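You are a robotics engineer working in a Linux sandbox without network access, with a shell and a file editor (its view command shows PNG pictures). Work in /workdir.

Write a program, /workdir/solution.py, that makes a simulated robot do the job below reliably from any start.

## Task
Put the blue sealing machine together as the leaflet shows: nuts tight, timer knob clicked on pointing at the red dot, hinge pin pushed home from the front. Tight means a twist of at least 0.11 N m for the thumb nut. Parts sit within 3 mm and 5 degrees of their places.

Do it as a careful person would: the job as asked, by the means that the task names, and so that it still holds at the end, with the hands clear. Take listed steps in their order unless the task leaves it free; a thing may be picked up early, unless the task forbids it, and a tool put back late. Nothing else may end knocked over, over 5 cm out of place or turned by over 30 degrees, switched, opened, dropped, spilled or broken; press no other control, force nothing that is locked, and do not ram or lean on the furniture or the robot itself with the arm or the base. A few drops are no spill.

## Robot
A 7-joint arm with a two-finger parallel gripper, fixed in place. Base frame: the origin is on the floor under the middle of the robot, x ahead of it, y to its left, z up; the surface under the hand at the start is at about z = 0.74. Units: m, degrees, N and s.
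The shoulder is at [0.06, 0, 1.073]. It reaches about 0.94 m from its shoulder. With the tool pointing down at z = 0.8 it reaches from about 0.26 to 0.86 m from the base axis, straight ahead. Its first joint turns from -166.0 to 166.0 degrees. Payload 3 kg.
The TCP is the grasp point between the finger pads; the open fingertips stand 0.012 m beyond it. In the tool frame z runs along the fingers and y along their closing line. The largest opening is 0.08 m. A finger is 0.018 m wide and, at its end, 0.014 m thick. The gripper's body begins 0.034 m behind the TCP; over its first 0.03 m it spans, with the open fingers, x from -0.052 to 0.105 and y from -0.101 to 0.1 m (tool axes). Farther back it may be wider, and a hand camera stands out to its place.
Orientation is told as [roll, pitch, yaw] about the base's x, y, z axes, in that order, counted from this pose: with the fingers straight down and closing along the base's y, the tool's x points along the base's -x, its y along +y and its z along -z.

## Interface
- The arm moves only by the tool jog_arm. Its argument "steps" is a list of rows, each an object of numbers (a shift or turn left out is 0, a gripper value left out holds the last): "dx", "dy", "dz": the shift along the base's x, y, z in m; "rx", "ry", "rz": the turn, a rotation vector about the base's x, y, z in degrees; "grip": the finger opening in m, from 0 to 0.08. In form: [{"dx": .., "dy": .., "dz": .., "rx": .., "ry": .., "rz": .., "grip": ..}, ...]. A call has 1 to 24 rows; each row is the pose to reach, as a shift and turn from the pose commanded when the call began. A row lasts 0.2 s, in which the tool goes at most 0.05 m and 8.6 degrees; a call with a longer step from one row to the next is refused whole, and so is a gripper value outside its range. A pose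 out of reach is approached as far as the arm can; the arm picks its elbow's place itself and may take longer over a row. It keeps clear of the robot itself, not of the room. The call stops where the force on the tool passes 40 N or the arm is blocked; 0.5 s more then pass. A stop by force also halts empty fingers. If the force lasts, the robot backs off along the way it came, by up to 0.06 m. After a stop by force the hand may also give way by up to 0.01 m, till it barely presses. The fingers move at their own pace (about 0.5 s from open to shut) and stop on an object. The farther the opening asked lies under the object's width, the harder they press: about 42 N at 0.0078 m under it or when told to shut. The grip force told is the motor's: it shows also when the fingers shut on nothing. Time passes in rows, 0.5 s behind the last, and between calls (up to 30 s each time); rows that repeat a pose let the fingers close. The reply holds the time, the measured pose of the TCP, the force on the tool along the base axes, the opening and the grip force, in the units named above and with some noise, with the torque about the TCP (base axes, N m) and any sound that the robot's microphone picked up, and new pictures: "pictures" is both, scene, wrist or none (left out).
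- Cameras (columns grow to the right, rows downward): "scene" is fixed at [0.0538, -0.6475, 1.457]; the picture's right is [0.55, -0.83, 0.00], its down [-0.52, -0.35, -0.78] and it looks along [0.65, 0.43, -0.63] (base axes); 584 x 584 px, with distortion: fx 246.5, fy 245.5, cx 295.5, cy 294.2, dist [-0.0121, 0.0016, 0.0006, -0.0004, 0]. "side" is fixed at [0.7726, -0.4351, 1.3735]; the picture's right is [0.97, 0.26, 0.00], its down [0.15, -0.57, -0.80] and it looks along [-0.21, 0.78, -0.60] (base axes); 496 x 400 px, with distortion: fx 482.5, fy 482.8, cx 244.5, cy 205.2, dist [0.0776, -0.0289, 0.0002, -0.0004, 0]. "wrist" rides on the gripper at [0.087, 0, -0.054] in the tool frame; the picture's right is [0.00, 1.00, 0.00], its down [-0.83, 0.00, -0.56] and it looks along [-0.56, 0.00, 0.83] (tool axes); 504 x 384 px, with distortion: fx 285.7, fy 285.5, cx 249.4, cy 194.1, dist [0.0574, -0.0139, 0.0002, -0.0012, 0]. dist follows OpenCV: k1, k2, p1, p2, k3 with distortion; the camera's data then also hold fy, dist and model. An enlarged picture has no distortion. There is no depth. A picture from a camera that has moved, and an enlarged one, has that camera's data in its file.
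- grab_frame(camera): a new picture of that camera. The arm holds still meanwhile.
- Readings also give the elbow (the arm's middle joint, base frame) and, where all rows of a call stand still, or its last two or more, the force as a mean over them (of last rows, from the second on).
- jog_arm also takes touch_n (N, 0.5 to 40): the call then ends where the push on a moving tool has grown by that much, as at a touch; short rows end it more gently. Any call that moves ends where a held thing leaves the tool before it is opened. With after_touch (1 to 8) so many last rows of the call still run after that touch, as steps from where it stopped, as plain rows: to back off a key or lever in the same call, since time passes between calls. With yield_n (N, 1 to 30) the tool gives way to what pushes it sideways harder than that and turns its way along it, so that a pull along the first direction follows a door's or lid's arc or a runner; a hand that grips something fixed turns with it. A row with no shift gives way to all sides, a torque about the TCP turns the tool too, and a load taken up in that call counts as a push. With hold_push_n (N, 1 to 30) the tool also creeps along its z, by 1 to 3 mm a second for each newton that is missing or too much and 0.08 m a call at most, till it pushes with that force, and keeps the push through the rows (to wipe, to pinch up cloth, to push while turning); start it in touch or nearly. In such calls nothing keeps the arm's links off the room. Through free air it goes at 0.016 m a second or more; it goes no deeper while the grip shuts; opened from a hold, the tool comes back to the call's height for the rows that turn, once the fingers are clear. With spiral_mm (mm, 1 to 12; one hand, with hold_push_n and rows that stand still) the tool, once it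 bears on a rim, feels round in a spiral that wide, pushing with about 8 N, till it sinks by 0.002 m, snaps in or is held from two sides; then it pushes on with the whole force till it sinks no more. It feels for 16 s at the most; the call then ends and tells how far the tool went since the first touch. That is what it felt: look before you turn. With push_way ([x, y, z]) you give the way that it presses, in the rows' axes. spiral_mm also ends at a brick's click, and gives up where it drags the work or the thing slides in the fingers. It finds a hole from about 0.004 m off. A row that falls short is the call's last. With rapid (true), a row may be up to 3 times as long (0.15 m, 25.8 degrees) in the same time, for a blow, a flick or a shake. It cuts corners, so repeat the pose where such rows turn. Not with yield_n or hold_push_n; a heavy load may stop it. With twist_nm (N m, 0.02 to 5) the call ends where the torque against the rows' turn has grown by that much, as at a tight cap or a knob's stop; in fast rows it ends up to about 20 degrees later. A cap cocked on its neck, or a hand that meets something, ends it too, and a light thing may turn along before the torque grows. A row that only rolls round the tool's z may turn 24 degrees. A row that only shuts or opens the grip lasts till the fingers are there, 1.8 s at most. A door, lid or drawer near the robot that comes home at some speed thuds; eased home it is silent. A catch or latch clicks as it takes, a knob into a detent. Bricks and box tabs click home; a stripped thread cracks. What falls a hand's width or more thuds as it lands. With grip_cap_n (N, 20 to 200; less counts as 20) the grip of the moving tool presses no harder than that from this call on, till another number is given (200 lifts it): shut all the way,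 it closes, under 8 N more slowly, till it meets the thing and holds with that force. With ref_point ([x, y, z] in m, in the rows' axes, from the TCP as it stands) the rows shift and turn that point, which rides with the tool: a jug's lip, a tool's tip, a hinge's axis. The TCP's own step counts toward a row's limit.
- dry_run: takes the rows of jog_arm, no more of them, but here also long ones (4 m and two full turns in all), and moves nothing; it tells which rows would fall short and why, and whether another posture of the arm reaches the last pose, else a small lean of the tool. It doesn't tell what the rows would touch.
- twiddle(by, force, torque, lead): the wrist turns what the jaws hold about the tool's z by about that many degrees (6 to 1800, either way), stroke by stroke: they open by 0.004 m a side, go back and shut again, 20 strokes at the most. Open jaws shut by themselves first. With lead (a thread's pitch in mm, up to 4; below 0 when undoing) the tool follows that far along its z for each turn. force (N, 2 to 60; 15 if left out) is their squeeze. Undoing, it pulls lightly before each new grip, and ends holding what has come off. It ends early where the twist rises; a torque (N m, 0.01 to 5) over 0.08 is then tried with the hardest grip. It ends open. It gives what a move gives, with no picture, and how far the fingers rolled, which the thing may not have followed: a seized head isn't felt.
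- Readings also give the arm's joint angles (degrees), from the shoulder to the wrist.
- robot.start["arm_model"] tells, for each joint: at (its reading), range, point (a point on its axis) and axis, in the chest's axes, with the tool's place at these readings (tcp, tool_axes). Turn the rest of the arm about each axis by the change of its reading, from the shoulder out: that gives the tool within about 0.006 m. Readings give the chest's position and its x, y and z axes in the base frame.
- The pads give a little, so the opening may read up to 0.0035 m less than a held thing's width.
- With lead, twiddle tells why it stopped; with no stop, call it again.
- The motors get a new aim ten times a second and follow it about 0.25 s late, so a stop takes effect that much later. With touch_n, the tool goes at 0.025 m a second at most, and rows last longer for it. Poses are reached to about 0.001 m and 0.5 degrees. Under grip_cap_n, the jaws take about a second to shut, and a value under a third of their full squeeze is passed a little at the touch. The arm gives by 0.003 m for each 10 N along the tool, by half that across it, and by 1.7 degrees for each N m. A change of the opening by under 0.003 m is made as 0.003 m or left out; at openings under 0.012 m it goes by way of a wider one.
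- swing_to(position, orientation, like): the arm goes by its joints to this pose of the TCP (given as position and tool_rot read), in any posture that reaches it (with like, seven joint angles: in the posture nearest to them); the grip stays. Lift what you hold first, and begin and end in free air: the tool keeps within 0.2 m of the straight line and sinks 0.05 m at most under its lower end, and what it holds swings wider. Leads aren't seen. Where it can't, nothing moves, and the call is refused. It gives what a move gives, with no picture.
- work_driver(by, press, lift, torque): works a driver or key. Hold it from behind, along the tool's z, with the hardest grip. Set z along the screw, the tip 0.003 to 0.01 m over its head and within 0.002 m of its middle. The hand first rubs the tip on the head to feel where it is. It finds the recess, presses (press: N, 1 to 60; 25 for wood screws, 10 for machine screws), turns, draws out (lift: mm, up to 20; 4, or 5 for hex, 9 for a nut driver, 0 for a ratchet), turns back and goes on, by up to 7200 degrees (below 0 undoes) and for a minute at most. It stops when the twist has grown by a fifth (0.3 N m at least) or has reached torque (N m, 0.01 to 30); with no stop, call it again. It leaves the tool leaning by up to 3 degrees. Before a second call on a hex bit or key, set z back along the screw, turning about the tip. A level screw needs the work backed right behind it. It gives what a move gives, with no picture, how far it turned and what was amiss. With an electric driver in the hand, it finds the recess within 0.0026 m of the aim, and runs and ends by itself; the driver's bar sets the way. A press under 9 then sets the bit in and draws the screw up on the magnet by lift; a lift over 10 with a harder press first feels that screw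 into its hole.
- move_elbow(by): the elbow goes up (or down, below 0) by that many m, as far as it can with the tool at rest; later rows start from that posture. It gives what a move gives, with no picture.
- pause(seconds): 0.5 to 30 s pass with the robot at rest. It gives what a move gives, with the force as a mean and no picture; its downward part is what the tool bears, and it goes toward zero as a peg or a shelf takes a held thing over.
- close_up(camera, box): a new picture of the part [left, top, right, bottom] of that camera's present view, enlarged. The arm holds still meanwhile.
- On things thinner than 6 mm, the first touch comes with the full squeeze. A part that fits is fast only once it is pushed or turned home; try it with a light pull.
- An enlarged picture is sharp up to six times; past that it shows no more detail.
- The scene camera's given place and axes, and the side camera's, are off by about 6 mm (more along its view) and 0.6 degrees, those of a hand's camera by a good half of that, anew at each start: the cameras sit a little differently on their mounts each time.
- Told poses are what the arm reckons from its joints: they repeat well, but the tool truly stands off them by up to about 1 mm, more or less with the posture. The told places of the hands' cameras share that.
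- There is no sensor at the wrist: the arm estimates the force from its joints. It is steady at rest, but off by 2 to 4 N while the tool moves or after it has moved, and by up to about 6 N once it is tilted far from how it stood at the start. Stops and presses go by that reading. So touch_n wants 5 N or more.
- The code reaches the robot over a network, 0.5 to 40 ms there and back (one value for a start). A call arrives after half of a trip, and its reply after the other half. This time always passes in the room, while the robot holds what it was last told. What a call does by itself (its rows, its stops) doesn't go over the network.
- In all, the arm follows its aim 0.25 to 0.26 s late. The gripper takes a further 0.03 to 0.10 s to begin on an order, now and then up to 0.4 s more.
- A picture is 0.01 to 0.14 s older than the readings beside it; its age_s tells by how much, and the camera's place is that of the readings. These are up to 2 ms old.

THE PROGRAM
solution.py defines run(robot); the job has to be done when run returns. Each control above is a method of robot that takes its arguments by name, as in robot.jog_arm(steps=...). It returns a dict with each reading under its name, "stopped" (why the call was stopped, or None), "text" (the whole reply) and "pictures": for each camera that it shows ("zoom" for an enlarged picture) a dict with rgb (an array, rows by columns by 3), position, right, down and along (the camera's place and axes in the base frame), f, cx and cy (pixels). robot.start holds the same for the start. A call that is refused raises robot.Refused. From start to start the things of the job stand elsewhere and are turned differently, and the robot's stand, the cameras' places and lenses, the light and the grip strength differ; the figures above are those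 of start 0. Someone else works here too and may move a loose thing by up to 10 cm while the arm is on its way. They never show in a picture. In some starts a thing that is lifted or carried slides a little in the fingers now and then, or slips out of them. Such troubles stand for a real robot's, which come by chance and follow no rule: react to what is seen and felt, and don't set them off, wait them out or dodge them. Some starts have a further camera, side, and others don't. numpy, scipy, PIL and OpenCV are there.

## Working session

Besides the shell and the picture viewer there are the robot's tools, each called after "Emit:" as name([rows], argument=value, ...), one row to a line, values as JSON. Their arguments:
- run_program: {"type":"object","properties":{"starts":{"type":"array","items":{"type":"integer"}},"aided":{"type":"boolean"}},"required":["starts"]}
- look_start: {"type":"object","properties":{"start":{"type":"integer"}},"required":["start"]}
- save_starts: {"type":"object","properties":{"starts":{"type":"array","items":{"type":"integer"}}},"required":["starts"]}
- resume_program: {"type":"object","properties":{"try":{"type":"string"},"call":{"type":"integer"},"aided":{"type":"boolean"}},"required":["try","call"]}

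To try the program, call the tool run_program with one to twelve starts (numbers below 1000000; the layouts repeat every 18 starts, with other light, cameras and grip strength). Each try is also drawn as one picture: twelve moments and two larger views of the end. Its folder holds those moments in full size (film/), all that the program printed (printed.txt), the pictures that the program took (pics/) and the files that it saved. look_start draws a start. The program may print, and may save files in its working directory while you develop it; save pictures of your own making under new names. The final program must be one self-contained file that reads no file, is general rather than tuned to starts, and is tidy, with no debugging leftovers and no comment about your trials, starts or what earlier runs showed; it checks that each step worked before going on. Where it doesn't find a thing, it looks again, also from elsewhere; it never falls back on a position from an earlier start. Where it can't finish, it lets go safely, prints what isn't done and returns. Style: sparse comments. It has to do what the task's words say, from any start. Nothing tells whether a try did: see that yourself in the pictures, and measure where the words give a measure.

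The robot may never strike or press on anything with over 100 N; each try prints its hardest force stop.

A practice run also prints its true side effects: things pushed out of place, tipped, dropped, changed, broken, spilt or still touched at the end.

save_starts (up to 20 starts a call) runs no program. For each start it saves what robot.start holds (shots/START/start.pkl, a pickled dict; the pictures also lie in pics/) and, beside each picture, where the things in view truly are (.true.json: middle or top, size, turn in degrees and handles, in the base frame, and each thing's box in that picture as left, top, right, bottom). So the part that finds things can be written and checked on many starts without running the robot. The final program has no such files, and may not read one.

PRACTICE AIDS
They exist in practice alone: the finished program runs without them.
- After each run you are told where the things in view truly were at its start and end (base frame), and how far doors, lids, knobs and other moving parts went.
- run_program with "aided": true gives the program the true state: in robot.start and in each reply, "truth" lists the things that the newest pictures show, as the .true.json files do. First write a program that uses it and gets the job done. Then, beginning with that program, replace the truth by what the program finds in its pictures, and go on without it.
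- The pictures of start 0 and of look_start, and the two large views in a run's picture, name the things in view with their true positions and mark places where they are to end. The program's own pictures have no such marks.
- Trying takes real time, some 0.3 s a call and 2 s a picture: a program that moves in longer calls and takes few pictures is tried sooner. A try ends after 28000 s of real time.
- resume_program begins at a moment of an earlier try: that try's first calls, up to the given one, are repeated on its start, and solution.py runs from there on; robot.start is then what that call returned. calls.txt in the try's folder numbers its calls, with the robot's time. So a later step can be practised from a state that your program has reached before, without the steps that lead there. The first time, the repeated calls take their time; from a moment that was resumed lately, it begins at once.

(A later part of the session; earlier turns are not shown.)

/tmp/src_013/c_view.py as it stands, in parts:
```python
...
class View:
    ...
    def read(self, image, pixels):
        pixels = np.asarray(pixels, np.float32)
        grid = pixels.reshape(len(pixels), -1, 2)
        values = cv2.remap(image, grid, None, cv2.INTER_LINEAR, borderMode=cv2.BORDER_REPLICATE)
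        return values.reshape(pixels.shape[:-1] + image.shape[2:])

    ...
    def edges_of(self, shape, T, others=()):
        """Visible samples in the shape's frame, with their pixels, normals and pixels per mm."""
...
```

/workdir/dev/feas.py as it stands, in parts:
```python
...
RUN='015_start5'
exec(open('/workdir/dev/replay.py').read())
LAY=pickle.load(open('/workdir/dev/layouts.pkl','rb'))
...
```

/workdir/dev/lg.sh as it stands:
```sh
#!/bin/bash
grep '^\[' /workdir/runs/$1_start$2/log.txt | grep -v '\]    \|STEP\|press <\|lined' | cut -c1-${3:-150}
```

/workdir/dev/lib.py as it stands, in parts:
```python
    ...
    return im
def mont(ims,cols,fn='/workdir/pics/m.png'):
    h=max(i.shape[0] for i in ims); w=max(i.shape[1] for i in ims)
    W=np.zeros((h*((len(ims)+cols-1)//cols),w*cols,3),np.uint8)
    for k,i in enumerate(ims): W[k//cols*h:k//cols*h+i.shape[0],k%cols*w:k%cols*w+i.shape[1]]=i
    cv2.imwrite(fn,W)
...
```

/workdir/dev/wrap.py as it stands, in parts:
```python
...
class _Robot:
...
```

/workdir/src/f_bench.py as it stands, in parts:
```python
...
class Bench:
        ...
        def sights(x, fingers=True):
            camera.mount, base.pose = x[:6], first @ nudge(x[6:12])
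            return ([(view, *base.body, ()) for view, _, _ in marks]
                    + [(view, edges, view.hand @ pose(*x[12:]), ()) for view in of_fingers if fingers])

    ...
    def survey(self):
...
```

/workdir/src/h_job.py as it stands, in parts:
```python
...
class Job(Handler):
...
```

Emit:
resume_program(try="023_start57", call=299, aided=true)

```text
start 57: the program ran to its end; ended at 543 s after 194 calls; force stops 2, the hardest at 40 N; side effects: spare cover is still touched; spare clamp1 is still touched; picture: runs/027_start57/film.png
truly, at the start (base frame, m): sealer base middle [0.491, 0.127, 0.788], turned 84.0 degrees; insulating bar middle [0.652, 0.52, 0.754], turned -14.0 degrees; heating wire middle [0.629, 0.431, 0.753], turned -14.0 degrees; wire cover middle [0.64, 0.475, 0.756], turned -14.0 degrees; clamp plate middle [0.663, 0.561, 0.753], turned -14.0 degrees; clamp plate middle [0.619, 0.392, 0.753], turned -14.0 degrees; pressing arm middle [0.753, 0.168, 0.755], turned -111.0 degrees; hinge pin middle [0.615, 0.004, 0.767], turned -72.0 degrees; thumb nut middle [0.654, 0.08, 0.747], turned 65.0 degrees; thumb nut middle [0.687, -0.069, 0.747], turned 78.0 degrees; thumb nut middle [0.737, -0.012, 0.747], turned 21.0 degrees; thumb nut middle [0.855, -0.072, 0.747], turned 123.0 degrees; timer knob middle [0.891, -0.029, 0.748], turned -171.0 degrees; parts rest middle [0.641, 0.476, 0.746], turned -104.0 degrees
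truly, at the end (base frame, m): sealer base middle [0.491, 0.127, 0.788], turned 84.0 degrees; insulating bar middle [0.493, 0.147, 0.8], turned 84.0 degrees; heating wire middle [0.493, 0.146, 0.804], turned 84.0 degrees; wire cover middle [0.494, 0.148, 0.802], turned 84.0 degrees; clamp plate middle [0.663, 0.561, 0.753], turned -14.0 degrees; clamp plate middle [0.467, 0.15, 0.808], turned 84.0 degrees; pressing arm middle [0.65, 0.224, 0.755], turned -114.0 degrees; hinge pin middle [0.615, 0.004, 0.767], turned -72.0 degrees; thumb nut middle [0.654, 0.08, 0.747], turned 65.0 degrees; thumb nut middle [0.687, -0.069, 0.747], turned 78.0 degrees; thumb nut middle [0.737, -0.012, 0.747], turned 21.0 degrees; thumb nut middle [0.855, -0.072, 0.747], turned 123.0 degrees; timer knob middle [0.891, -0.029, 0.748], turned -171.0 degrees; pin block middle [0.616, 0.004, 0.761], turned -72.0 degrees; parts rest middle [0.641, 0.476, 0.746], turned -104.0 degrees; tartlet insert middle [0.575, -0.216, 0.751], turned -91.0 degrees
Traceback (most recent call last):
  File "solution.py", line 1986, in run
    try: _run(_Robot(robot))
         ~~~~^^^^^^^^^^^^^^^
  File "solution.py", line 1926, in run
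    _N[0]=c; _SKIP[0]=max(0,len(j.steps)-n); j.steps=j.steps[:n]; j.assemble(); j.withdraw()
                                                                  ~~~~~~~~~~^^
  File "solution.py", line 1606, in assemble
    fit(kind, seats)
    ~~~^^^^^^^^^^^^^
  File "solution.py", line 1706, in lay
    raise Trouble(f"the {kind.name} doesn't go down")
<run_path>.Trouble: the clamp plate doesn't go down
```

Emit:
resume_program(try="023_start54", call=517, aided=true)

```text
start 54: the program ran to its end; ended at 666 s after 47 calls; force stops 0; side effects: none; picture: runs/028_start54/film.png
truly, at the start (base frame, m): sealer base middle [0.695, 0.236, 0.788], turned -102.0 degrees; insulating bar middle [0.606, 0.602, 0.754], turned 13.0 degrees; heating wire middle [0.626, 0.514, 0.753], turned 13.0 degrees; wire cover middle [0.616, 0.557, 0.756], turned 13.0 degrees; clamp plate middle [0.596, 0.644, 0.753], turned 13.0 degrees; clamp plate middle [0.635, 0.474, 0.753], turned 13.0 degrees; pressing arm middle [0.471, 0.321, 0.755], turned -85.0 degrees; hinge pin middle [0.485, 0.108, 0.767], turned -60.0 degrees; thumb nut middle [0.556, 0.1, 0.747], turned 87.0 degrees; thumb nut middle [0.585, 0.044, 0.747], turned 86.0 degrees; thumb nut middle [0.65, 0.011, 0.747], turned 88.0 degrees; thumb nut middle [0.607, -0.009, 0.747], turned 116.0 degrees; timer knob middle [0.834, 0.109, 0.748], turned -80.0 degrees; tartlet insert middle [0.525, -0.166, 0.751], turned -91.0 degrees; pin block middle [0.485, 0.108, 0.761], turned -60.0 degrees; short divider middle [0.6, -0.166, 0.759], turned -90.0 degrees
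truly, at the end (base frame, m): sealer base middle [0.695, 0.236, 0.788], turned -102.0 degrees; insulating bar middle [0.691, 0.217, 0.8], turned 78.0 degrees; heating wire middle [0.691, 0.217, 0.804], turned 78.0 degrees; wire cover middle [0.69, 0.218, 0.802], turned 78.0 degrees; clamp plate middle [0.665, 0.221, 0.801], turned 78.0 degrees; clamp plate middle [0.716, 0.212, 0.801], turned 78.0 degrees; pressing arm middle [0.692, 0.225, 0.822], turned -102.0 degrees; hinge pin middle [0.485, 0.108, 0.767], turned -60.0 degrees; thumb nut middle [0.705, 0.158, 0.815], turned 116.0 degrees; thumb nut middle [0.677, 0.276, 0.815], turned 117.0 degrees; thumb nut middle [0.655, 0.168, 0.814], turned 72.0 degrees; thumb nut middle [0.727, 0.265, 0.815], turned 134.0 degrees; timer knob middle [0.64, 0.114, 0.807], turned -101.0 degrees; pin block middle [0.485, 0.108, 0.761], turned -60.0 degrees; sealer leaflet middle [0.908, 0.366, 0.873], turned -84.0 degrees; short divider middle [0.64, -0.166, 0.759], turned -90.0 degrees
```

```bash
cd /workdir; dev/lg.sh 024 62 170 | head -40; echo; dev/lg.sh 027 57 170 | head -50
```

```text
[341 t422] TROUBLE the thumb nut has left the fingers
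[356 t463] candidate thumb nut <682.0 -56.8 756.5|r-180.0 p-0.0 y0.0> 0.74
[363 t480] study thumb nut <681.4 -57.2 756.4|r179.9 p0.2 y-0.2> [0.47, 0.92, 0.16, 0.48, 0.92, 0.15, 0.48]
[366 t485] confirm thumb nut <681.4 -57.2 756.2|r179.9 p0.2 y-0.2> 0.90
[373 t494] take thumb nut hold <-1.6 -1.0 1.9|r-179.8 p24.1 y34.2> 0 err <1.3 0.1 1.4|r-0.0 p0.2 y-0.1> 17.00 35.30 slack 225.69
[373 t494] set down <655.2 5.2 756.8|r-0.0 p43.0 y45.0> <654.9 4.9 755.3|r-127.3 p49.6 y105.1>
[379 t508] candidate thumb nut <659.6 6.9 748.8|r-178.9 p90.0 y39.3> 0.63
[385 t518] study thumb nut <658.3 8.2 749.1|r-179.1 p89.6 y46.8> [0.28, 0.27, 0.77, 0.27, 0.25, 0.76, 0.24]
[388 t523] confirm thumb nut <658.0 7.8 749.2|r-178.9 p89.6 y47.0> 0.92
[394 t530] take thumb nut hold <-4.6 -0.0 7.5|r180.0 p89.6 y0.0> 0 err <0.5 0.6 -0.2|r-0.0 p0.1 y-0.2> 15.80 35.00 slack 202.50
[394 t530] set down <650.1 21.7 755.7|r0.0 p43.0 y-87.6> <650.3 19.5 747.8|r-0.3 p47.5 y92.4>
[401 t547] candidate thumb nut <651.7 46.1 749.7|r176.0 p90.0 y87.3> 0.42
[407 t558] study thumb nut <650.1 26.9 749.2|r-1.6 p89.8 y89.9> [0.22, 0.21, 0.91, 0.25, 0.2, 0.91, 0.28]
[410 t563] confirm thumb nut <650.0 26.9 749.3|r-1.8 p89.9 y89.9> 0.78
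[416 t572] take thumb nut hold <-4.6 -0.0 7.5|r-0.0 p89.9 y-180.0> 0 err <-0.0 0.5 0.0|r-0.2 p0.1 y-0.0> 15.80 35.20 slack 204.11
[416 t572] set down <650.1 21.9 755.7|r0.0 p43.0 y-87.6> <650.2 19.5 747.2|r-0.2 p47.0 y92.1>
[426 t597] candidate thumb nut <650.2 25.3 749.7|r-178.9 p90.0 y-84.6> 0.70
[433 t611] study thumb nut <650.0 25.7 749.1|r-1.5 p89.8 y90.3> [0.29, 0.21, 0.95, 0.29, 0.2, 0.95, 0.3]
[436 t617] confirm thumb nut <650.3 25.8 749.1|r-1.5 p89.8 y90.5> 0.80
[442 t626] take thumb nut hold <-4.6 -0.0 7.5|r0.0 p89.8 y-180.0> 0 err <0.2 -0.3 0.4|r0.1 p0.1 y-0.2> 15.80 35.10 slack 204.21
[442 t626] set down <650.1 21.5 755.7|r0.0 p43.0 y-87.6> <650.3 19.5 747.1|r-0.1 p46.9 y92.6>
[452 t650] candidate thumb nut <650.3 25.6 749.5|r-26.4 p90.0 y68.1> 0.76
[459 t665] study thumb nut <650.5 25.6 749.4|r168.7 p89.9 y-98.2> [0.25, 0.21, 0.97, 0.24, 0.21, 0.97, 0.29]
[462 t670] confirm thumb nut <650.2 25.6 749.5|r168.2 p89.9 y-98.8> 0.78
[468 t679] take thumb nut hold <-4.6 0.0 7.5|r180.0 p89.9 y-0.0> 0 err <0.2 0.0 -0.2|r-0.0 p0.0 y-0.2> 15.80 34.70 slack 204.17
[468 t679] set down <650.1 21.9 755.7|r0.0 p43.0 y-87.6> <650.3 19.5 747.6|r-0.1 p47.2 y92.5>
[474 t692] candidate thumb nut <652.3 25.8 749.7|r-81.3 p90.0 y10.9> 0.49
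[480 t701] study thumb nut <650.4 25.6 749.8|r123.9 p90.0 y-143.4> [0.21, 0.21, 0.94, 0.24, 0.21, 0.94, 0.29]
[483 t706] confirm thumb nut <650.1 25.8 749.8|r121.5 p90.0 y-145.9> 0.80
[489 t715] take thumb nut hold <-4.6 0.0 7.5|r-180.0 p90.0 y-0.0> 0 err <-0.3 0.3 0.2|r-0.3 p0.0 y0.2> 15.80 35.40 slack 203.92
[489 t715] set down <650.1 22.0 755.7|r-0.0 p43.0 y-87.6> <650.2 19.5 746.9|r-0.1 p47.0 y92.0>
[499 t738] candidate thumb nut <650.4 26.1 749.3|r-3.5 p90.0 y92.9> 0.69
[506 t752] study thumb nut <650.0 25.7 749.2|r-11.0 p89.9 y80.8> [0.26, 0.2, 0.93, 0.24, 0.2, 0.93, 0.3]
[509 t756] confirm thumb nut <650.2 25.6 749.2|r-12.5 p89.9 y79.6> 0.76
[515 t765] take thumb nut hold <-4.6 -0.0 7.5|r0.0 p89.9 y-180.0> 0 err <-0.1 0.4 -0.1|r0.2 p0.0 y0.0> 15.80 34.90 slack 204.08
[515 t765] set down <650.1 22.1 755.7|r0.0 p43.0 y-87.6> <650.2 19.5 747.2|r0.2 p46.9 y92.7>
[525 t789] candidate thumb nut <648.9 25.9 749.4|r-11.8 p90.0 y73.5> 0.72
[532 t802] study thumb nut <650.5 26.1 749.1|r13.5 p90.0 y106.3> [0.25, 0.21, 0.97, 0.22, 0.22, 0.97, 0.3]
[535 t807] confirm thumb nut <650.4 26.0 749.1|r14.8 p90.0 y107.5> 0.76
[541 t816] take thumb nut hold <-4.6 0.0 7.5|r0.0 p90.0 y180.0> 0 err <-0.3 0.3 -0.7|r-0.0 p-0.1 y-0.2> 15.80 35.50 slack 204.13

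[303 t365] TROUBLE the clamp plate has left the fingers
[306 t371] candidate clamp plate <711.2 171.0 738.4|r0.0 p-0.0 y71.7> 0.54
[310 t379] study clamp plate <708.7 170.4 738.9|r1.3 p-0.2 y72.0> [0.85, 0.85, 0.7, 0.81]
[312 t383] confirm clamp plate <708.8 170.5 738.7|r0.0 p-0.2 y72.1> 0.70 <708.8 170.5 738.6|r0.0 p-0.2 y72.1> 0.70
[314 t390] confirm pressing arm <800.3 294.7 758.5|r-0.0 p-0.0 y-110.7> 0.81 <800.4 294.6 758.1|r-0.0 p-0.0 y-110.6> 0.79
[320 t397] take pressing arm hold <163.0 0.0 5.6|r0.0 p0.0 y180.0> 0 err <0.5 -0.5 0.5|r0.0 p-0.2 y0.2> 27.70 41.40 slack 100.26
[320 t397] set down <638.8 199.7 764.5|r-0.0 p-0.2 y66.1> <705.1 348.0 758.5|r0.0 p0.0 y-114.1>
[326 t406] confirm clamp plate <708.5 170.4 738.6|r0.0 p-0.2 y72.0> 0.80 <708.6 170.4 738.6|r0.0 p-0.2 y72.0> 0.80
[333 t413] take clamp plate hold <-6.0 0.0 10.4|r-0.0 p0.0 y0.0> 0 err <0.3 -0.3 4.1|r0.1 p-0.2 y-0.0> 22.70 41.00 slack 128.68
[348 t423] lay 4.40 <0.6 -0.4 7.1|r-0.3 p0.0 y-0.1> [-3.   0.   5.7] None
[348 t423] TROUBLE the clamp plate doesn't go down
[351 t426] set down <418.9 350.1 752.9|r0.1 p-0.2 y-1.2> <425.0 350.0 738.5|r0.0 p0.0 y-1.2>
[357 t437] confirm clamp plate <424.3 349.6 738.5|r-0.0 p-0.0 y-1.5> 0.87 <424.2 349.6 738.7|r0.0 p0.0 y-1.5> 0.89
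[364 t444] take clamp plate hold <-6.0 0.0 10.2|r0.0 p0.0 y0.0> 0 err <-0.2 0.3 4.2|r-0.2 p0.1 y0.0> 22.70 41.40 slack 290.95
[379 t455] lay 4.10 <1.4 -0.5 7.0|r0.1 p-0.2 y-0.1> [-2.2 -0.3  2.1] stopped in row 7: the force on the tool changed by as much as was asked; the commanded pose now lies 
[379 t455] TROUBLE the clamp plate doesn't go down
[397 t466] lay 3.80 <1.0 -0.2 6.7|r-0.2 p-0.1 y-0.1> [-2.1 -1.2  3.1] stopped in row 6: the force on the tool changed by as much as was asked; the commanded pose now lies
[397 t466] TROUBLE the clamp plate doesn't go down
[400 t470] set down <399.8 318.7 753.2|r-0.5 p0.0 y88.8> <400.0 325.0 738.5|r0.0 p0.0 y88.7>
[406 t479] confirm clamp plate <400.0 325.0 738.4|r0.0 p0.0 y88.7> 0.88 <400.0 325.1 738.4|r0.0 p-0.0 y88.7> 0.88
[413 t486] take clamp plate hold <-6.0 0.0 10.6|r0.0 p0.0 y0.0> 0 err <0.1 0.2 3.8|r-0.1 p-0.1 y-0.3> 22.70 40.90 slack 323.96
[426 t493] lay 4.40 <0.4 -0.8 7.4|r-0.1 p-0.2 y-0.0> [-1.   0.5  1.7] stopped in row 6: the force on the tool changed by as much as was asked; the commanded pose now lies
[426 t493] TROUBLE the clamp plate doesn't go down
[444 t504] lay 4.40 <0.0 -0.2 7.3|r0.0 p0.0 y0.0> [-1.3  0.5  3. ] stopped in row 6: the force on the tool changed by as much as was asked; the commanded pose now lies on
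[444 t504] TROUBLE the clamp plate doesn't go down
[447 t507] set down <399.7 318.9 753.0|r-0.5 p-0.2 y88.7> <400.0 325.0 738.5|r0.0 p0.0 y88.7>
[453 t516] confirm clamp plate <399.9 324.8 738.4|r-0.0 p0.0 y88.5> 0.86 <399.9 324.8 738.3|r-0.0 p-0.0 y88.5> 0.86
[460 t523] take clamp plate hold <-6.0 -0.0 10.6|r0.0 p0.0 y-0.0> 0 err <0.3 -0.1 4.7|r0.0 p0.2 y0.1> 22.70 40.80 slack 324.05
[475 t532] lay 4.10 <0.7 -0.3 6.9|r-0.0 p-0.0 y-0.2> [-3.   1.1  3.7] stopped in row 6: the force on the tool changed by as much as was asked; the commanded pose now lies
[475 t532] TROUBLE the clamp plate doesn't go down
[493 t543] lay 4.40 <0.4 0.0 7.2|r0.1 p-0.1 y0.0> [-2.6 -0.7  2.5] stopped in row 6: the force on the tool changed by as much as was asked; the commanded pose now lies on
[493 t543] TROUBLE the clamp plate doesn't go down
[493 t543] Traceback (most recent call last):
[493 t543] end 625.65 34.19
```

```bash
cd /workdir; dev/lg.sh 023 57 190 | grep -v "confirm\|candid\|study" | head -30; grep -h calib runs/02[13]_start*/log.txt | cut -c1-200
```

```text
[2 t4] wall 1106 [1.   0.01] 1020.10
[2 t4] wall 130 [1.   0.02] 990.09
[4 t6] wall 339 [0.86 0.52] 933.46
[26 t42] calib [-1.29 -3.07 -3.24  0.22  0.13  0.02] [0.35 0.1  0.15] 0.77 [0.85, 0.9, 0.85, 0.76, 0.63, 0.93, 0.75] <492.2 146.4 796.7|r-0.0 p-0.1 y83.5>
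[26 t42] wall 1536 [-0.01  1.  ] 694.38
[26 t42] wall 19 [ 0.48 -0.87] 939.22
[34 t65] take insulating bar hold <22.0 0.0 8.1|r0.0 p0.0 y180.0> 0 err <0.0 -0.4 -0.1|r0.0 p0.2 y0.1> 12.60 41.10 slack 24.97
[36 t68] TROUBLE TEST the held thing left the tool
[51 t94] take insulating bar hold <22.0 0.0 8.1|r0.0 p0.0 y180.0> 0 err <0.3 -0.1 -0.3|r0.2 p0.0 y-0.0> 12.90 41.00 slack 35.35
[64 t104] lay 3.80 <-0.4 0.1 7.8|r0.2 p-0.1 y-0.0> [-2.3 -0.1  0.5] stopped in row 7: the force on the tool changed by as much as was asked; the commanded pose now lies on the row's line, as
[64 t104] TROUBLE the insulating bar doesn't go down
[67 t107] set down <665.8 205.1 749.3|r0.6 p0.5 y65.3> <675.0 225.0 741.7|r0.0 p0.0 y-114.9>
[81 t124] take insulating bar hold <22.0 0.0 10.3|r0.0 p0.0 y180.0> 0 err <-0.1 0.7 4.1|r-0.0 p-0.2 y0.1> 12.60 40.70 slack 156.51
[94 t131] lay 0.20 <-0.3 0.1 1.7|r-0.1 p0.0 y-0.0> [-1.7  0.2  0.6] stopped in row 9: the force on the tool changed by as much as was asked; the commanded pose now lies on the row's line, as
[98 t134] INSPECT insulating bar <-0.3 -0.3 0.4|r-0.0 p-0.0 y-0.1> 1.00
[106 t146] take heating wire hold <22.0 0.0 7.6|r0.0 p0.0 y180.0> 0 err <0.4 -0.2 0.2|r-0.1 p-0.2 y0.1> 3.90 41.60 slack 98.25
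[108 t148] TROUBLE TEST the held thing left the tool
[123 t172] take heating wire hold <22.0 0.0 7.6|r0.0 p0.0 y180.0> 0 err <-0.1 0.1 0.1|r-0.0 p0.0 y-0.1> 3.60 40.90 slack 99.67
[138 t183] lay 3.50 <-0.1 -0.2 5.9|r0.1 p-0.2 y-0.1> [-2.  -0.2  1.2] stopped in row 4: the force on the tool changed by as much as was asked; the commanded pose now lies on the row's line, 
[138 t183] TROUBLE the heating wire doesn't go down
[141 t187] set down <665.7 204.8 749.1|r-0.1 p0.6 y64.9> <675.0 225.0 741.4|r0.0 p0.0 y-114.9>
[143 t192] TROUBLE stopped in row 6: the force on the tool passed its limit at 40 N (the readings are from after the stop); the commanded pose is now the measured one
[161 t204] lay 4.40 <-0.1 -0.4 7.3|r-0.1 p-0.6 y0.2> [-1.   0.  -0.1] stopped in row 4: the force on the tool changed by as much as was asked; the commanded pose now lies on the row's line, 
[161 t204] TROUBLE the heating wire doesn't go down
[164 t207] set down <665.6 204.4 749.5|r-0.4 p-2.1 y65.0> <675.0 225.0 742.5|r0.0 p0.0 y-114.9>
[178 t223] take heating wire hold <22.0 -0.0 10.2|r0.0 p0.0 y180.0> 0 err <0.2 -0.2 3.5|r-0.0 p0.2 y0.0> 3.60 41.30 slack 155.84
[191 t230] lay 0.20 <0.3 0.4 0.4|r0.2 p0.5 y0.2> [-0.4  0.1  0.2] None
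[195 t233] INSPECT heating wire <1.0 -0.1 0.3|r0.0 p0.0 y0.2> 0.65
[203 t245] take wire cover hold <6.0 0.0 12.8|r0.0 p0.0 y180.0> 0 err <0.6 0.8 2.0|r0.1 p-0.2 y0.0> 17.40 41.50 slack 54.51
[205 t247] TROUBLE TEST the held thing left the tool
[26 t42] calib [ 1.12 -1.34  1.64  0.16  0.16 -0.15] [ 0.69 -0.21 -0.25] 0.85 [0.85, 0.9, 0.88, 0.77, 0.73, 0.93, 0.77] <494.2 146.4 798.9|r-0.0 p-0.0 y83.5>
[22 t37] calib [ 1.08  0.24 -1.84 -0.06 -0.02  0.19] [ 0.25  0.07 -0.04] 0.88 [0.92, 0.84, 0.98, 0.89, 0.79, 0.86, 0.74] <756.5 40.5 798.3|r-0.0 p-0.0 y-89.2>
[22 t36] calib [-1.9  -1.11 -0.42  0.38  0.1   0.14] [ 0.58  0.33 -0.38] 0.88 [0.91, 0.8, 0.85, 0.84, 0.81, 0.86, 0.77] <796.7 262.6 799.2|r0.0 p-0.0 y-96.7>
[22 t35] calib [ 1.05 -0.09 -2.11  0.09 -0.24 -0.09] [ 0.67 -0.04 -0.18] 0.88 [0.94, 0.83, 0.97, 0.87, 0.75, 0.83, 0.79] <702.7 125.0 799.3|r0.0 p-0.0 y-76.3>
[22 t37] calib [ 0.11  0.53 -3.14 -0.09 -0.17 -0.45] [ 0.39  0.23 -0.19] 0.88 [0.9, 0.85, 0.98, 0.85, 0.83, 0.86, 0.74] <798.3 -40.6 799.1|r-0.0 p-0.0 y-90.8>
[22 t36] calib [ 1.42  2.06 -2.41  0.16 -0.11  0.19] [ 0.01 -0.04 -0.37] 0.90 [0.91, 0.76, 0.97, 0.9, 0.75, 0.86, 0.82] <735.7 95.2 800.1|r0.0 p-0.1 y-92.9>
[22 t36] calib [-2.22 -5.19  9.39  0.32 -0.23  0.12] [ 1.06  0.03 -0.36] 0.89 [0.91, 0.96, 0.87, 0.95, 0.78, 0.84, 0.76] <715.6 121.3 799.7|r-0.0 p-0.0 y80.0>
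[22 t36] calib [ 0.27  2.78  2.69 -0.15  0.19 -0.05] [ 0.49  0.12 -0.2 ] 0.89 [0.79, 0.93, 0.88, 0.89, 0.79, 0.85, 0.89] <743.5 361.2 799.1|r-0.0 p-0.0 y92.1>
[22 t36] calib [-1.83  3.29 -9.48  0.07  0.04 -0.1 ] [-0.46  0.01  0.01] 0.85 [0.84, 0.82, 0.85, 0.82, 0.94, 0.84, 0.67] <794.6 81.6 798.0|r-0.0 p-0.0 y-87.9>
[22 t36] calib [-2.17 -1.39 -1.33 -0.21 -0.09  0.07] [0.21 0.1  0.02] 0.85 [0.86, 0.63, 0.89, 0.89, 0.78, 0.8, 0.82] <709.4 81.4 799.4|r-0.0 p-0.0 y-90.5>
[22 t37] calib [ 1.49 -1.53  0.13  0.23 -0.12 -0.03] [ 0.92 -0.13 -0.4 ] 0.88 [0.82, 0.77, 0.85, 0.85, 0.79, 0.89, 0.86] <742.6 320.6 799.7|r0.0 p-0.1 y-90.2>
[22 t37] calib [-1.58 -0.03  1.34  0.4  -0.05  0.42] [ 0.41 -0.01 -0.28] 0.86 [0.92, 0.88, 0.98, 0.88, 0.64, 0.81, 0.71] <782.1 60.3 799.0|r-0.0 p-0.0 y-89.0>
[22 t35] calib [ 1.19 -0.53 -1.17 -0.03  0.41  0.28] [ 0.45 -0.07 -0.05] 0.87 [0.83, 0.83, 0.85, 0.88, 0.78, 0.77, 0.76] <689.3 216.0 799.2|r0.0 p-0.0 y-101.7>
[22 t36] calib [-2.11 -0.09  7.97  0.39 -0.07  0.22] [ 0.53 -0.16 -0.08] 0.88 [0.8, 0.7, 0.87, 0.83, 0.85, 0.88, 0.93] <458.6 643.7 799.0|r0.0 p-0.0 y-48.2>
[26 t42] calib [-1.29 -3.07 -3.24  0.22  0.13  0.02] [0.35 0.1  0.15] 0.77 [0.85, 0.9, 0.85, 0.76, 0.63, 0.93, 0.75] <492.2 146.4 796.7|r-0.0 p-0.1 y83.5>
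[22 t35] calib [-4.48  1.49  3.19 -0.48 -0.14  0.38] [ 0.08 -0.04 -0.12] 0.83 [0.77, 0.75, 0.96, 0.82, 0.92, 0.8, 0.69] <757.8 40.4 799.1|r-0.0 p-0.0 y-89.3>
[22 t35] calib [ 3.27 -3.96 -7.57  0.35 -0.53 -0.05] [ 0.7   0.2  -0.17] 0.89 [0.91, 0.85, 0.88, 0.91, 0.77, 0.9, 0.85] <795.5 260.4 799.0|r0.0 p-0.0 y-96.8>
[22 t35] calib [ 4.36 -0.16 -0.08  0.01 -0.01  0.1 ] [ 0.42 -0.24 -0.1 ] 0.86 [0.81, 0.77, 0.93, 0.86, 0.89, 0.86, 0.72] <774.4 76.3 799.2|r-0.0 p-0.0 y-101.6>
```

```bash
cd /workdir; cat dev/replay.py; cat src/c_view.py
```

```text
# usage: exec after setting RUN; gives job_at(call), view_at(call)
import os,glob,pickle
R=f'/workdir/runs/{RUN}'; os.makedirs('/tmp/w',exist_ok=True); os.chdir('/tmp/w')
exec(open('/workdir/dev/lib.py').read()); exec(open('/workdir/dev/wrap.py').read()); _LOG=sys.stdout
class Fake:
    Refused=type('Refused',(Exception,),{})
    def __init__(s):
        f=open(R+'/replies.pkl','rb'); s.start=pickle.load(f); s.L=[]
        P=[p for p in sorted(glob.glob(R+'/pics/*.png'),key=lambda p:int(p.split('/')[-1].split('_')[0])) if not p.split('/')[-1].startswith('000_')]
        try:
            while True: s.L.append(pickle.load(f))
        except EOFError: pass
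        W=[p for e in s.L for p in e[2]['pictures'].values()]
        for p,fn in zip(W,P[-len(W):]): p['file']=fn
        s.off=min([int(f[-7:-3]) for f in glob.glob(R+'/ck*')]) if 'arm_model' not in s.start or 'b64decode' in open(R+'/solution.py').read() else 0; s.i=0
    def get(s,i):
        n,k,r=s.L[i]
        for p in r['pictures'].values(): p['rgb']=cv2.imread(p['file'])[:,:,::-1]
        return n,k,r
    def __getattr__(s,name):
        def call(**k):
            n,_,r=s.get(s.i); s.i+=1; assert n==name,('diverged',s.i+s.off,n,name); return r
        return call
fake=Fake()
def job_at(c):
    c=max(k for k in [int(f[-7:-3]) for f in glob.glob(R+'/ck*')] if k<=c)
    fake.i=c-fake.off; _N[0]=c; return restore(open(R+'/ck%04d.gz'%c,'rb').read(),_Robot(fake))
def view_at(job,c):
    n,k,r=fake.get(c-1-fake.off); a=job.arm
    o=next(e[2]['grip_width'] for e in fake.L[c-1-fake.off::-1] if 'grip_width' in e[2])*1000
    return View(list(r['pictures'].values())[0],a.camera,a.from_lens@pose(*a.pads),o)


# ---------------------------------------------------------------- pictures and edge fitting

class Camera:
    """What is learnt about a camera: the correction to its told pose, and how it shows the table."""

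    def __init__(self):
        self.mount, self.doubt, self.wood = np.zeros(6), 6.0, None


class View:
    def __init__(self, picture, camera, to_hand=None, opening=None):
        self.rgb = np.asarray(picture["rgb"])
        self.height, self.width = self.rgb.shape[:2]
        self.focal = np.array([picture["f"], picture.get("fy") or picture["f"]], float)
        self.centre = np.array([picture["cx"], picture["cy"]], float) - 0.5
        self.dist = np.zeros(5) if picture.get("dist") is None else np.array(picture["dist"], float)
        self.told = np.eye(4)
        axes = np.column_stack([picture["right"], picture["down"], picture["along"]])
        self.told[:3, :3] = Rotation.from_matrix(axes).as_matrix()
        self.told[:3, 3] = np.array(picture["position"]) * 1000
        self.camera, self.hand = camera, None if to_hand is None else self.told @ to_hand
        self.fingers = [] if to_hand is None else [(finger_shape(opening), self.hand)]
        self.tone = np.log(cv2.GaussianBlur(self.rgb.astype(np.float32), (0, 0), 0.7) + 20)

    @property
    def pose(self):
        return self.told @ nudge(self.camera.mount)

    @cached_property
    def colours(self):
        wood = wood_of([self]) if self.camera.wood is None else self.camera.wood
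        return colour_maps(self.rgb, wood, int(36 * self.focal[0] / max(self.told[2, 3] - TABLE - 20, 60)) | 1)

    @cached_property
    def clear(self):
        """Which pixels the fingers leave free."""
        rows, columns = np.mgrid[2:self.height:4, 2:self.width:4]
        rays = (np.c_[columns.ravel(), rows.ravel()] - self.centre) / self.focal
        points = apply(self.pose, 200 * np.c_[rays, np.ones(len(rays))])
        free = np.ones(len(points), np.uint8)
        for shape, T in self.fingers:
            free[shape.hides(T, self.pose[:3, 3], points, 2.0)] = 0
        return cv2.resize(free.reshape(rows.shape), (self.width, self.height), interpolation=cv2.INTER_NEAREST) > 0

    @cached_property
    def edges(self):
        """Thin edge strength for eight directions of the edge's normal."""
        dx, dy = (cv2.Sobel(self.tone, cv2.CV_32F, k, 1 - k, scale=1 / 8) for k in (1, 0))
        slopes = np.stack([np.linalg.norm(float(np.cos(t)) * dx + float(np.sin(t)) * dy, axis=2)
                           for t in np.arange(8) * np.pi / 8])
        slopes = np.maximum(slopes - np.roll(slopes, 4, axis=0), 0)
        return np.stack([(s / (cv2.dilate(s, np.ones((3, 3))) + 0.02)) ** 2 for s in slopes])

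    def project(self, points):
        local = apply(inv(self.pose), points)
        depth = np.maximum(local[..., 2], 1.0)
        x, y = (local[..., 0] / depth).clip(-2, 2), (local[..., 1] / depth).clip(-2, 2)
        k1, k2, p1, p2, k3 = self.dist
        r2 = np.minimum(x * x + y * y, 3.0)
        gain = 1 + r2 * (k1 + r2 * (k2 + r2 * k3))
        u = x * gain + 2 * p1 * x * y + p2 * (r2 + 2 * x * x)
        v = y * gain + p1 * (r2 + 2 * y * y) + 2 * p2 * x * y
        return np.stack([u, v], -1) * self.focal + self.centre

    def inside(self, pixels, border=3):
        return ((pixels >= border) & (pixels <= [self.width - 1 - border, self.height - 1 - border])).all(-1)

    def read(self, image, pixels):
        pixels = np.asarray(pixels, np.float32)
        grid = pixels.reshape(len(pixels), -1, 2)
        values = cv2.remap(image, grid, None, cv2.INTER_LINEAR, borderMode=cv2.BORDER_REPLICATE)
        return values.reshape(pixels.shape[:-1] + image.shape[2:])

    def shows(self, points, others=(), margin=1.0):
        eye = self.pose[:3, 3]
        seen = self.inside(self.project(points))
        for shape, T in self.fingers + list(others):
            seen[seen] = ~shape.hides(T, eye, points[seen], margin)
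        return seen

    def edges_of(self, shape, T, others=()):
        """Visible samples in the shape's frame, with their pixels, normals and pixels per mm."""
        eye = self.pose[:3, 3]
        sight = shape.points - apply(inv(T), eye)
        aside = np.cross(shape.tangents, unit(sight))
        local = shape.points + unit(aside) * shape.radii[:, None]
        points = apply(T, local)
        seen = self.shows(points, others) & (np.linalg.norm(aside, axis=1) > 0.2)
        seen[seen] = ~shape.hides(T, eye, points[seen], -0.12)
        pixels = self.project(points[seen])
        along = unit(self.project(apply(T, local[seen] + 0.1 * shape.tangents[seen])) - pixels)
        scale = self.focal[0] / np.linalg.norm(sight[seen], axis=1)
        return local[seen], pixels, along[:, ::-1] * [1, -1], scale

    def match(self, shape, T, reach, others=()):
        """For each visible sample, the likeliest picture edge within `reach` mm."""
        local, pixels, normals, scale = self.edges_of(shape, T, others)
        if not len(local):
            return local, pixels, normals, scale, scale
        span = np.clip(reach * scale, 2.0, 40.0)
        steps = np.arange(-np.ceil(span.max()) - 1.5, np.ceil(span.max()) + 2, 0.5)
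        line = pixels[:, None] + steps[:, None] * normals[:, None]
        aside = normals[:, None, ::-1] * [1, -1]
        profile = sum(self.read(self.tone, line + k * aside) for k in (-1.3, 0, 1.3)) / 3
        light = np.exp(profile)
        slope = np.linalg.norm(light[:, 2:] - light[:, :-2], axis=2)
        contrast = np.linalg.norm(profile[:, 3:-1] - profile[:, 1:-3], axis=2)
        left, mid, right = slope[:, :-2], slope[:, 1:-1], slope[:, 2:]
        offsets = steps[2:-2] + 0.25 * (right - left) / np.maximum(2 * mid - left - right, 1e-6)
        peak = (mid > left) & (mid >= right) & (np.abs(steps[2:-2]) <= span[:, None])
        merit = peak * contrast / (contrast + 0.15) * np.exp(-(steps[2:-2] / span[:, None]) ** 2)
        best = np.arange(len(local)), merit.argmax(1)
        weight = peak[best] * np.clip((contrast[best] - 0.025) / 0.06, 0, 1)
        return local, pixels + (offsets[best] * peak[best])[:, None] * normals, normals, scale, weight


def adjust(sights, sigma, reaches, start=None):
    """Robust least squares over edge matches.

    sights(x) lists (view, shape, pose, others) for parameters x; sigma is the prior on each parameter.
    Returns x, the share of visible samples that lie on an edge (for the worse of the first two
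    parameters) and their number.
    """
    sigma = np.asarray(sigma, float)
    x = np.zeros(len(sigma)) if start is None else start

    def misses(x):
        return np.concatenate([((view.project(apply(T, m[0])) - m[1]) * m[2]).sum(1)
                               for (view, _, T, _), m in zip(sights(x), matches)])

    for reach in reaches:
        matches = [view.match(shape, T, reach, others) for view, shape, T, others in sights(x)]
        scale, weight = (np.concatenate([m[k] for m in matches]) for k in (3, 4))
        if len(weight) < 8:
            return x, 0.0, 0
        origin, base = x.copy(), misses(x)
        J = np.column_stack([(misses(x + 0.01 * e) - base) / 0.01 for e in np.eye(len(x))])
        for shrink in (1.0, 0.7, 0.5, 0.35, 0.25):
            miss = base + J @ (x - origin)
            w = weight / (1 + (miss / np.maximum(0.5, 0.6 * shrink * reach * scale)) ** 2) ** 2 / 4
            x = x - np.linalg.solve(J.T * w @ J + np.diag(sigma ** -2), J.T * w @ miss + x / sigma ** 2)
    good = (np.abs(misses(x)) < np.maximum(0.9, 0.35 * scale)) & (weight > 0.3)
    bearing = (J[:, :2] / scale[:, None]) ** 2 + 0.02
    return x, float((good @ bearing / bearing.sum(0)).min()), int(good.sum())
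```

```bash
cd /workdir; cat dev/lib.py; cat > /tmp/c.py <<'E'
import sys
RUN=sys.argv[1]
exec(open('/workdir/dev/replay.py').read())
_adj=adjust
def adjust(sights,sigma,reaches,start=None):
    r=_adj(sights,sigma,reaches,start)
    if len(sigma)==15:
        print('start',start); print('x',r)
        x=r[0]
        for k in range(3):
            r2=_adj(sights,sigma,reaches,x); x=r2[0]; print('again',r2)
        for dz in (-3,3):
            x=r[0].copy(); x[8]+=dz; x[2]-=dz*1.2
            print('dz',dz,_adj(sights,sigma,reaches,x))
        S=sights(r[0]); ims=[]
        for v,sh,T,_ in S:
            im=v.rgb[:,:,::-1].copy()
            for p in v.edges_of(sh,T)[1]: im[int(round(p[1])),int(round(p[0]))]=(0,255,0)
            ims.append(cv2.resize(im,(504,384)))
        ims=ims[:4]+ims[-2:]
        cv2.imwrite('/workdir/pics/m.png',np.vstack([np.hstack(ims[:3]),np.hstack(ims[3:])]))
        sys.exit()
    return r
j=Job(_Robot(fake)); j.survey()
E
python /tmp/c.py 023_start57
```

```text
import pickle, sys, glob, time
for f in sorted(glob.glob('/workdir/src/[a-y]*.py')): exec(compile(open(f).read(),f,'exec'))
np.set_printoptions(precision=2,suppress=True,linewidth=170)
def draw(v,items,sc=1,gain=1):
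    im=cv2.resize(v.rgb[:,:,::-1].copy(),None,fx=sc,fy=sc,interpolation=cv2.INTER_CUBIC)
    if gain!=1: im=(255*(im/255.)**(1/gain)).astype(np.uint8)
    for it in items:
        _,px,_,_=v.edges_of(*it)
        for p in px:
            q=(p+0.5)*sc-0.5; im[int(round(q[1])),int(round(q[0]))]=(0,255,0)
    return im
def mont(ims,cols,fn='/workdir/pics/m.png'):
    h=max(i.shape[0] for i in ims); w=max(i.shape[1] for i in ims)
    W=np.zeros((h*((len(ims)+cols-1)//cols),w*cols,3),np.uint8)
    for k,i in enumerate(ims): W[k//cols*h:k//cols*h+i.shape[0],k%cols*w:k%cols*w+i.shape[1]]=i
    cv2.imwrite(fn,W)
TRUE={'sealer base':(BASE,pose(19.5,0,9.8)),'insulating bar':(BAR,pose(z=-2.5)),'heating wire':(WIRE,pose(z=-1)),'wire cover':(COVER,pose(z=-4.4)),'clamp plate':(PLATE,pose(z=-1.5)),
 'thumb nut':(NUT,pose(z=-7.5)),'timer knob':(KNOB,pose(z=-8.5)),'pressing arm':(LEVER,pose(-136.5,0,5)),'pin block':(HOLDER,pose(0,0,6,90)@pose(-15.5)),'sealer leaflet':(LEAFLET,pose(0,-93,-133))}
def true_pose(t): return pose(*np.array(t['centre'])*1000,t['yaw'])@TRUE[t['name']][1]
import json
def load(run,cam,opening=80):
    out=[]
    for f in sorted(glob.glob(f'/workdir/runs/{run}/pics/*.png')):
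        if 'scene' in f or 'side' in f: continue
        out.append(f)
    return out
def view_of(f,cam,H=None,opening=80):
    p=json.load(open(f[:-4]+'.json')); p['rgb']=cv2.imread(f)[:,:,::-1]
    v=View(p,cam)
    if H is not None: v=View(p,cam,H,opening)
    return v
[2 t4] wall 1106 [1.   0.01] 1020.10
[2 t4] wall 130 [1.   0.02] 990.09
[4 t6] wall 339 [0.86 0.52] 933.46
start [-1.2  -3.17 -2.99  0.22  0.12  0.01 -3.37  4.36 -1.8  -0.   -0.11  0.06  0.    0.    0.  ]
x (array([-1.29, -3.07, -3.24,  0.22,  0.13,  0.02, -3.39,  4.38, -1.54, -0.01, -0.08,  0.06,  0.35,  0.1 ,  0.15]), 0.7723925294954457, 3084)
again (array([-1.27, -3.1 , -3.22,  0.21,  0.13,  0.02, -3.39,  4.38, -1.56, -0.  , -0.08,  0.06,  0.35,  0.11,  0.16]), 0.7750760656457347, 3094)
again (array([-1.28, -3.05, -3.26,  0.22,  0.13,  0.02, -3.39,  4.38, -1.51, -0.  , -0.08,  0.06,  0.36,  0.1 ,  0.14]), 0.7731899946833716, 3089)
again (array([-1.29, -3.03, -3.28,  0.22,  0.13,  0.02, -3.4 ,  4.38, -1.48, -0.01, -0.08,  0.06,  0.36,  0.1 ,  0.13]), 0.7721666941534443, 3086)
dz -3 (array([-1.28, -3.61, -2.61,  0.18,  0.13,  0.02, -3.4 ,  4.39, -2.27, -0.01, -0.08,  0.06,  0.3 ,  0.1 ,  0.4 ]), 0.7754079497128435, 3069)
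dz 3 (array([-1.28, -1.41, -5.19,  0.31,  0.14, -0.01, -3.37,  4.36,  0.77, -0.  , -0.07,  0.08,  0.56,  0.15, -0.6 ]), 0.8136763225640588, 3161)
```

```bash
cd /workdir; nproc; cat > /tmp/c.py <<'E'
import sys
RUN=sys.argv[1]
exec(open('/workdir/dev/replay.py').read())
note=lambda *a:None
_adj=adjust
def adjust(sights,sigma,reaches,start=None):
    if len(sigma)==15:
        up=np.zeros(15); up[:3]=sights(start)[0][0].told[2,:3]; up[8]=1
        o=[]
        for dz in (-4,-2,0,2,4):
            r=_adj(sights,sigma,reaches,start+dz*up)
            o.append('%5.1f %5.1f %.3f %d'%(r[0][8],r[0][14],r[1],r[2]))
        print(RUN,'%5.1f'%start[8],' | '.join(o))
        sys.exit()
    return _adj(sights,sigma,reaches,start)
j=Job(_Robot(fake)); j.survey()
E
time (ls runs | grep "^0\(19\|20\|21\|23\)_" | OMP_NUM_THREADS=1 xargs -P4 -n1 python /tmp/c.py 2>&1 | grep -v "^ \|Trace" | sort)
```

```text
2
019_start38  -0.0  -2.9   0.8 0.806 3200 |  -1.6   0.4 0.807 3220 |   1.7  -0.5 0.879 3373 |   1.7  -0.5 0.876 3363 |   3.9  -1.1 0.834 3215
019_start39  -0.7  -3.3   1.0 0.790 3056 |  -1.4   0.4 0.798 3111 |   0.6  -0.4 0.853 3220 |   0.6  -0.4 0.851 3215 |   2.6  -1.0 0.786 3049
019_start41   1.3  -0.9   0.4 0.813 3367 |   0.9  -0.2 0.879 3494 |   0.9  -0.1 0.881 3499 |   2.6  -0.6 0.830 3343 |   4.2  -1.1 0.829 3301
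019_start42   0.2  -0.1  -0.0 0.880 3555 |  -0.1  -0.0 0.881 3556 |  -0.1  -0.0 0.880 3555 |  -0.1  -0.0 0.878 3545 |   1.4  -0.4 0.813 3330
019_start44  -0.4  -2.7   0.7 0.813 3396 |  -1.7   0.4 0.818 3420 |   1.0  -0.3 0.879 3512 |   1.0  -0.3 0.878 3509 |   2.7  -0.8 0.820 3313
019_start45   0.7  -1.8   0.7 0.794 3391 |   1.1  -0.2 0.869 3555 |   1.1  -0.2 0.870 3556 |   1.1  -0.2 0.869 3554 |   3.9  -1.1 0.809 3361
019_start46   0.0  -2.9   0.9 0.807 3161 |  -1.4   0.5 0.814 3197 |   1.7  -0.4 0.865 3258 |   1.7  -0.4 0.865 3260 |   1.7  -0.4 0.811 3154
019_start47   1.0  -1.1   0.4 0.815 3317 |   1.0  -0.1 0.872 3390 |   1.0  -0.1 0.873 3392 |   3.9  -1.0 0.809 3137 |   3.9  -1.0 0.810 3138
019_start48   0.8  -2.0   0.8 0.829 3485 |  -0.4   0.4 0.833 3513 |   1.9  -0.3 0.902 3638 |   1.9  -0.3 0.902 3637 |   2.7  -0.6 0.851 3510
019_start49   1.1  -1.1   0.5 0.816 3384 |   1.5  -0.3 0.895 3543 |   1.5  -0.3 0.895 3547 |   1.5  -0.3 0.894 3540 |   3.5  -1.0 0.817 3353
019_start51   1.4  -1.4   0.6 0.778 3382 |   1.1  -0.1 0.842 3521 |   1.1  -0.1 0.838 3512 |   2.9  -0.6 0.774 3317 |   3.4  -0.8 0.771 3287
019_start52   0.5  -2.3   0.6 0.806 3245 |   0.9  -0.3 0.894 3400 |   0.9  -0.3 0.892 3396 |   1.0  -0.3 0.888 3384 |   3.4  -0.9 0.818 3172
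021_start39  -0.2  -2.3   0.7 0.770 3060 |  -1.0   0.3 0.792 3127 |   0.7  -0.2 0.854 3246 |   0.7  -0.2 0.854 3243 |   2.6  -0.9 0.790 3068
021_start42   0.1  -1.9   0.6 0.822 3447 |   0.1  -0.0 0.874 3542 |   0.1  -0.0 0.875 3546 |   0.1  -0.0 0.874 3542 |   0.2  -0.1 0.868 3524
021_start44  -0.3  -2.8   0.7 0.818 3395 |  -0.8   0.1 0.827 3453 |   1.0  -0.4 0.877 3512 |   1.0  -0.4 0.876 3505 |   3.3  -1.0 0.826 3313
021_start45   0.9  -1.4   0.6 0.802 3450 |   1.1  -0.2 0.876 3607 |   1.1  -0.2 0.876 3607 |   3.2  -0.9 0.817 3436 |   3.9  -1.1 0.809 3403
021_start47   1.3  -1.1   0.4 0.815 3297 |   0.9  -0.2 0.877 3397 |   0.9  -0.2 0.877 3401 |   4.5  -1.1 0.815 3133 |   4.5  -1.1 0.814 3130
021_start48   0.7  -2.2   0.9 0.826 3474 |  -0.6   0.4 0.826 3487 |   1.9  -0.4 0.903 3638 |   1.9  -0.4 0.904 3640 |   1.9  -0.4 0.904 3639
021_start49   1.0  -1.0   0.5 0.810 3398 |   1.5  -0.4 0.888 3562 |   1.5  -0.4 0.888 3562 |   1.5  -0.4 0.888 3562 |   3.5  -1.0 0.818 3364
021_start52   0.9  -1.6   0.5 0.814 3244 |   0.9  -0.2 0.890 3375 |   0.9  -0.2 0.888 3370 |   2.6  -0.7 0.826 3212 |   4.4  -1.2 0.816 3124
021_start55   0.3  -2.8   0.7 0.773 3153 |  -0.2   0.0 0.844 3297 |  -0.2   0.0 0.846 3304 |  -0.2   0.0 0.843 3294 |   0.8  -0.2 0.780 3128
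021_start58   1.8  -0.6   0.6 0.785 3426 |   1.2   0.0 0.850 3550 |   1.2   0.0 0.849 3551 |   2.6  -0.4 0.787 3389 |   3.0  -0.6 0.780 3353
021_start59   0.2  -2.3   0.7 0.816 3291 |  -0.5   0.2 0.826 3346 |   1.5  -0.4 0.877 3445 |   1.5  -0.4 0.876 3442 |   3.7  -1.0 0.828 3295
021_start61   0.4  -2.3   0.7 0.786 3315 |   0.8  -0.3 0.860 3441 |   0.8  -0.3 0.861 3444 |   0.8  -0.3 0.861 3446 |   2.7  -0.9 0.784 3222
023_start54   1.3  -0.8   0.5 0.794 3440 |   1.0  -0.0 0.868 3575 |   1.0  -0.0 0.866 3569 |   2.9  -0.6 0.795 3354 |   4.1  -1.0 0.795 3314
023_start56   1.0  -2.0   0.7 0.819 3320 |   0.8  -0.1 0.876 3447 |   0.8  -0.1 0.877 3452 |   2.7  -0.6 0.816 3275 |   3.9  -0.9 0.794 3189
023_start57  -1.8  -4.0   1.0 0.761 3015 |  -2.8   0.6 0.772 3062 |  -1.5   0.2 0.772 3084 |   0.8  -0.6 0.815 3166 |   0.8  -0.6 0.815 3171
023_start60   1.1  -1.7   0.6 0.774 3297 |   0.9  -0.1 0.832 3418 |   0.9  -0.1 0.833 3417 |   0.9  -0.1 0.835 3422 |   1.8  -0.4 0.763 3231
023_start62  -1.0  -3.6   1.0 0.832 3481 |  -1.5   0.4 0.837 3521 |   0.8  -0.2 0.893 3617 |   0.8  -0.2 0.892 3613 |   2.3  -0.6 0.844 3481
023_start68   0.8  -1.9   0.7 0.799 3264 |   1.0  -0.1 0.857 3364 |   1.0  -0.1 0.857 3365 |   1.0  -0.1 0.859 3370 |   3.8  -0.9 0.784 3127
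KeyError: 'wrist'
real	1m15.683s
user	2m14.603s
sys	0m14.444s
```

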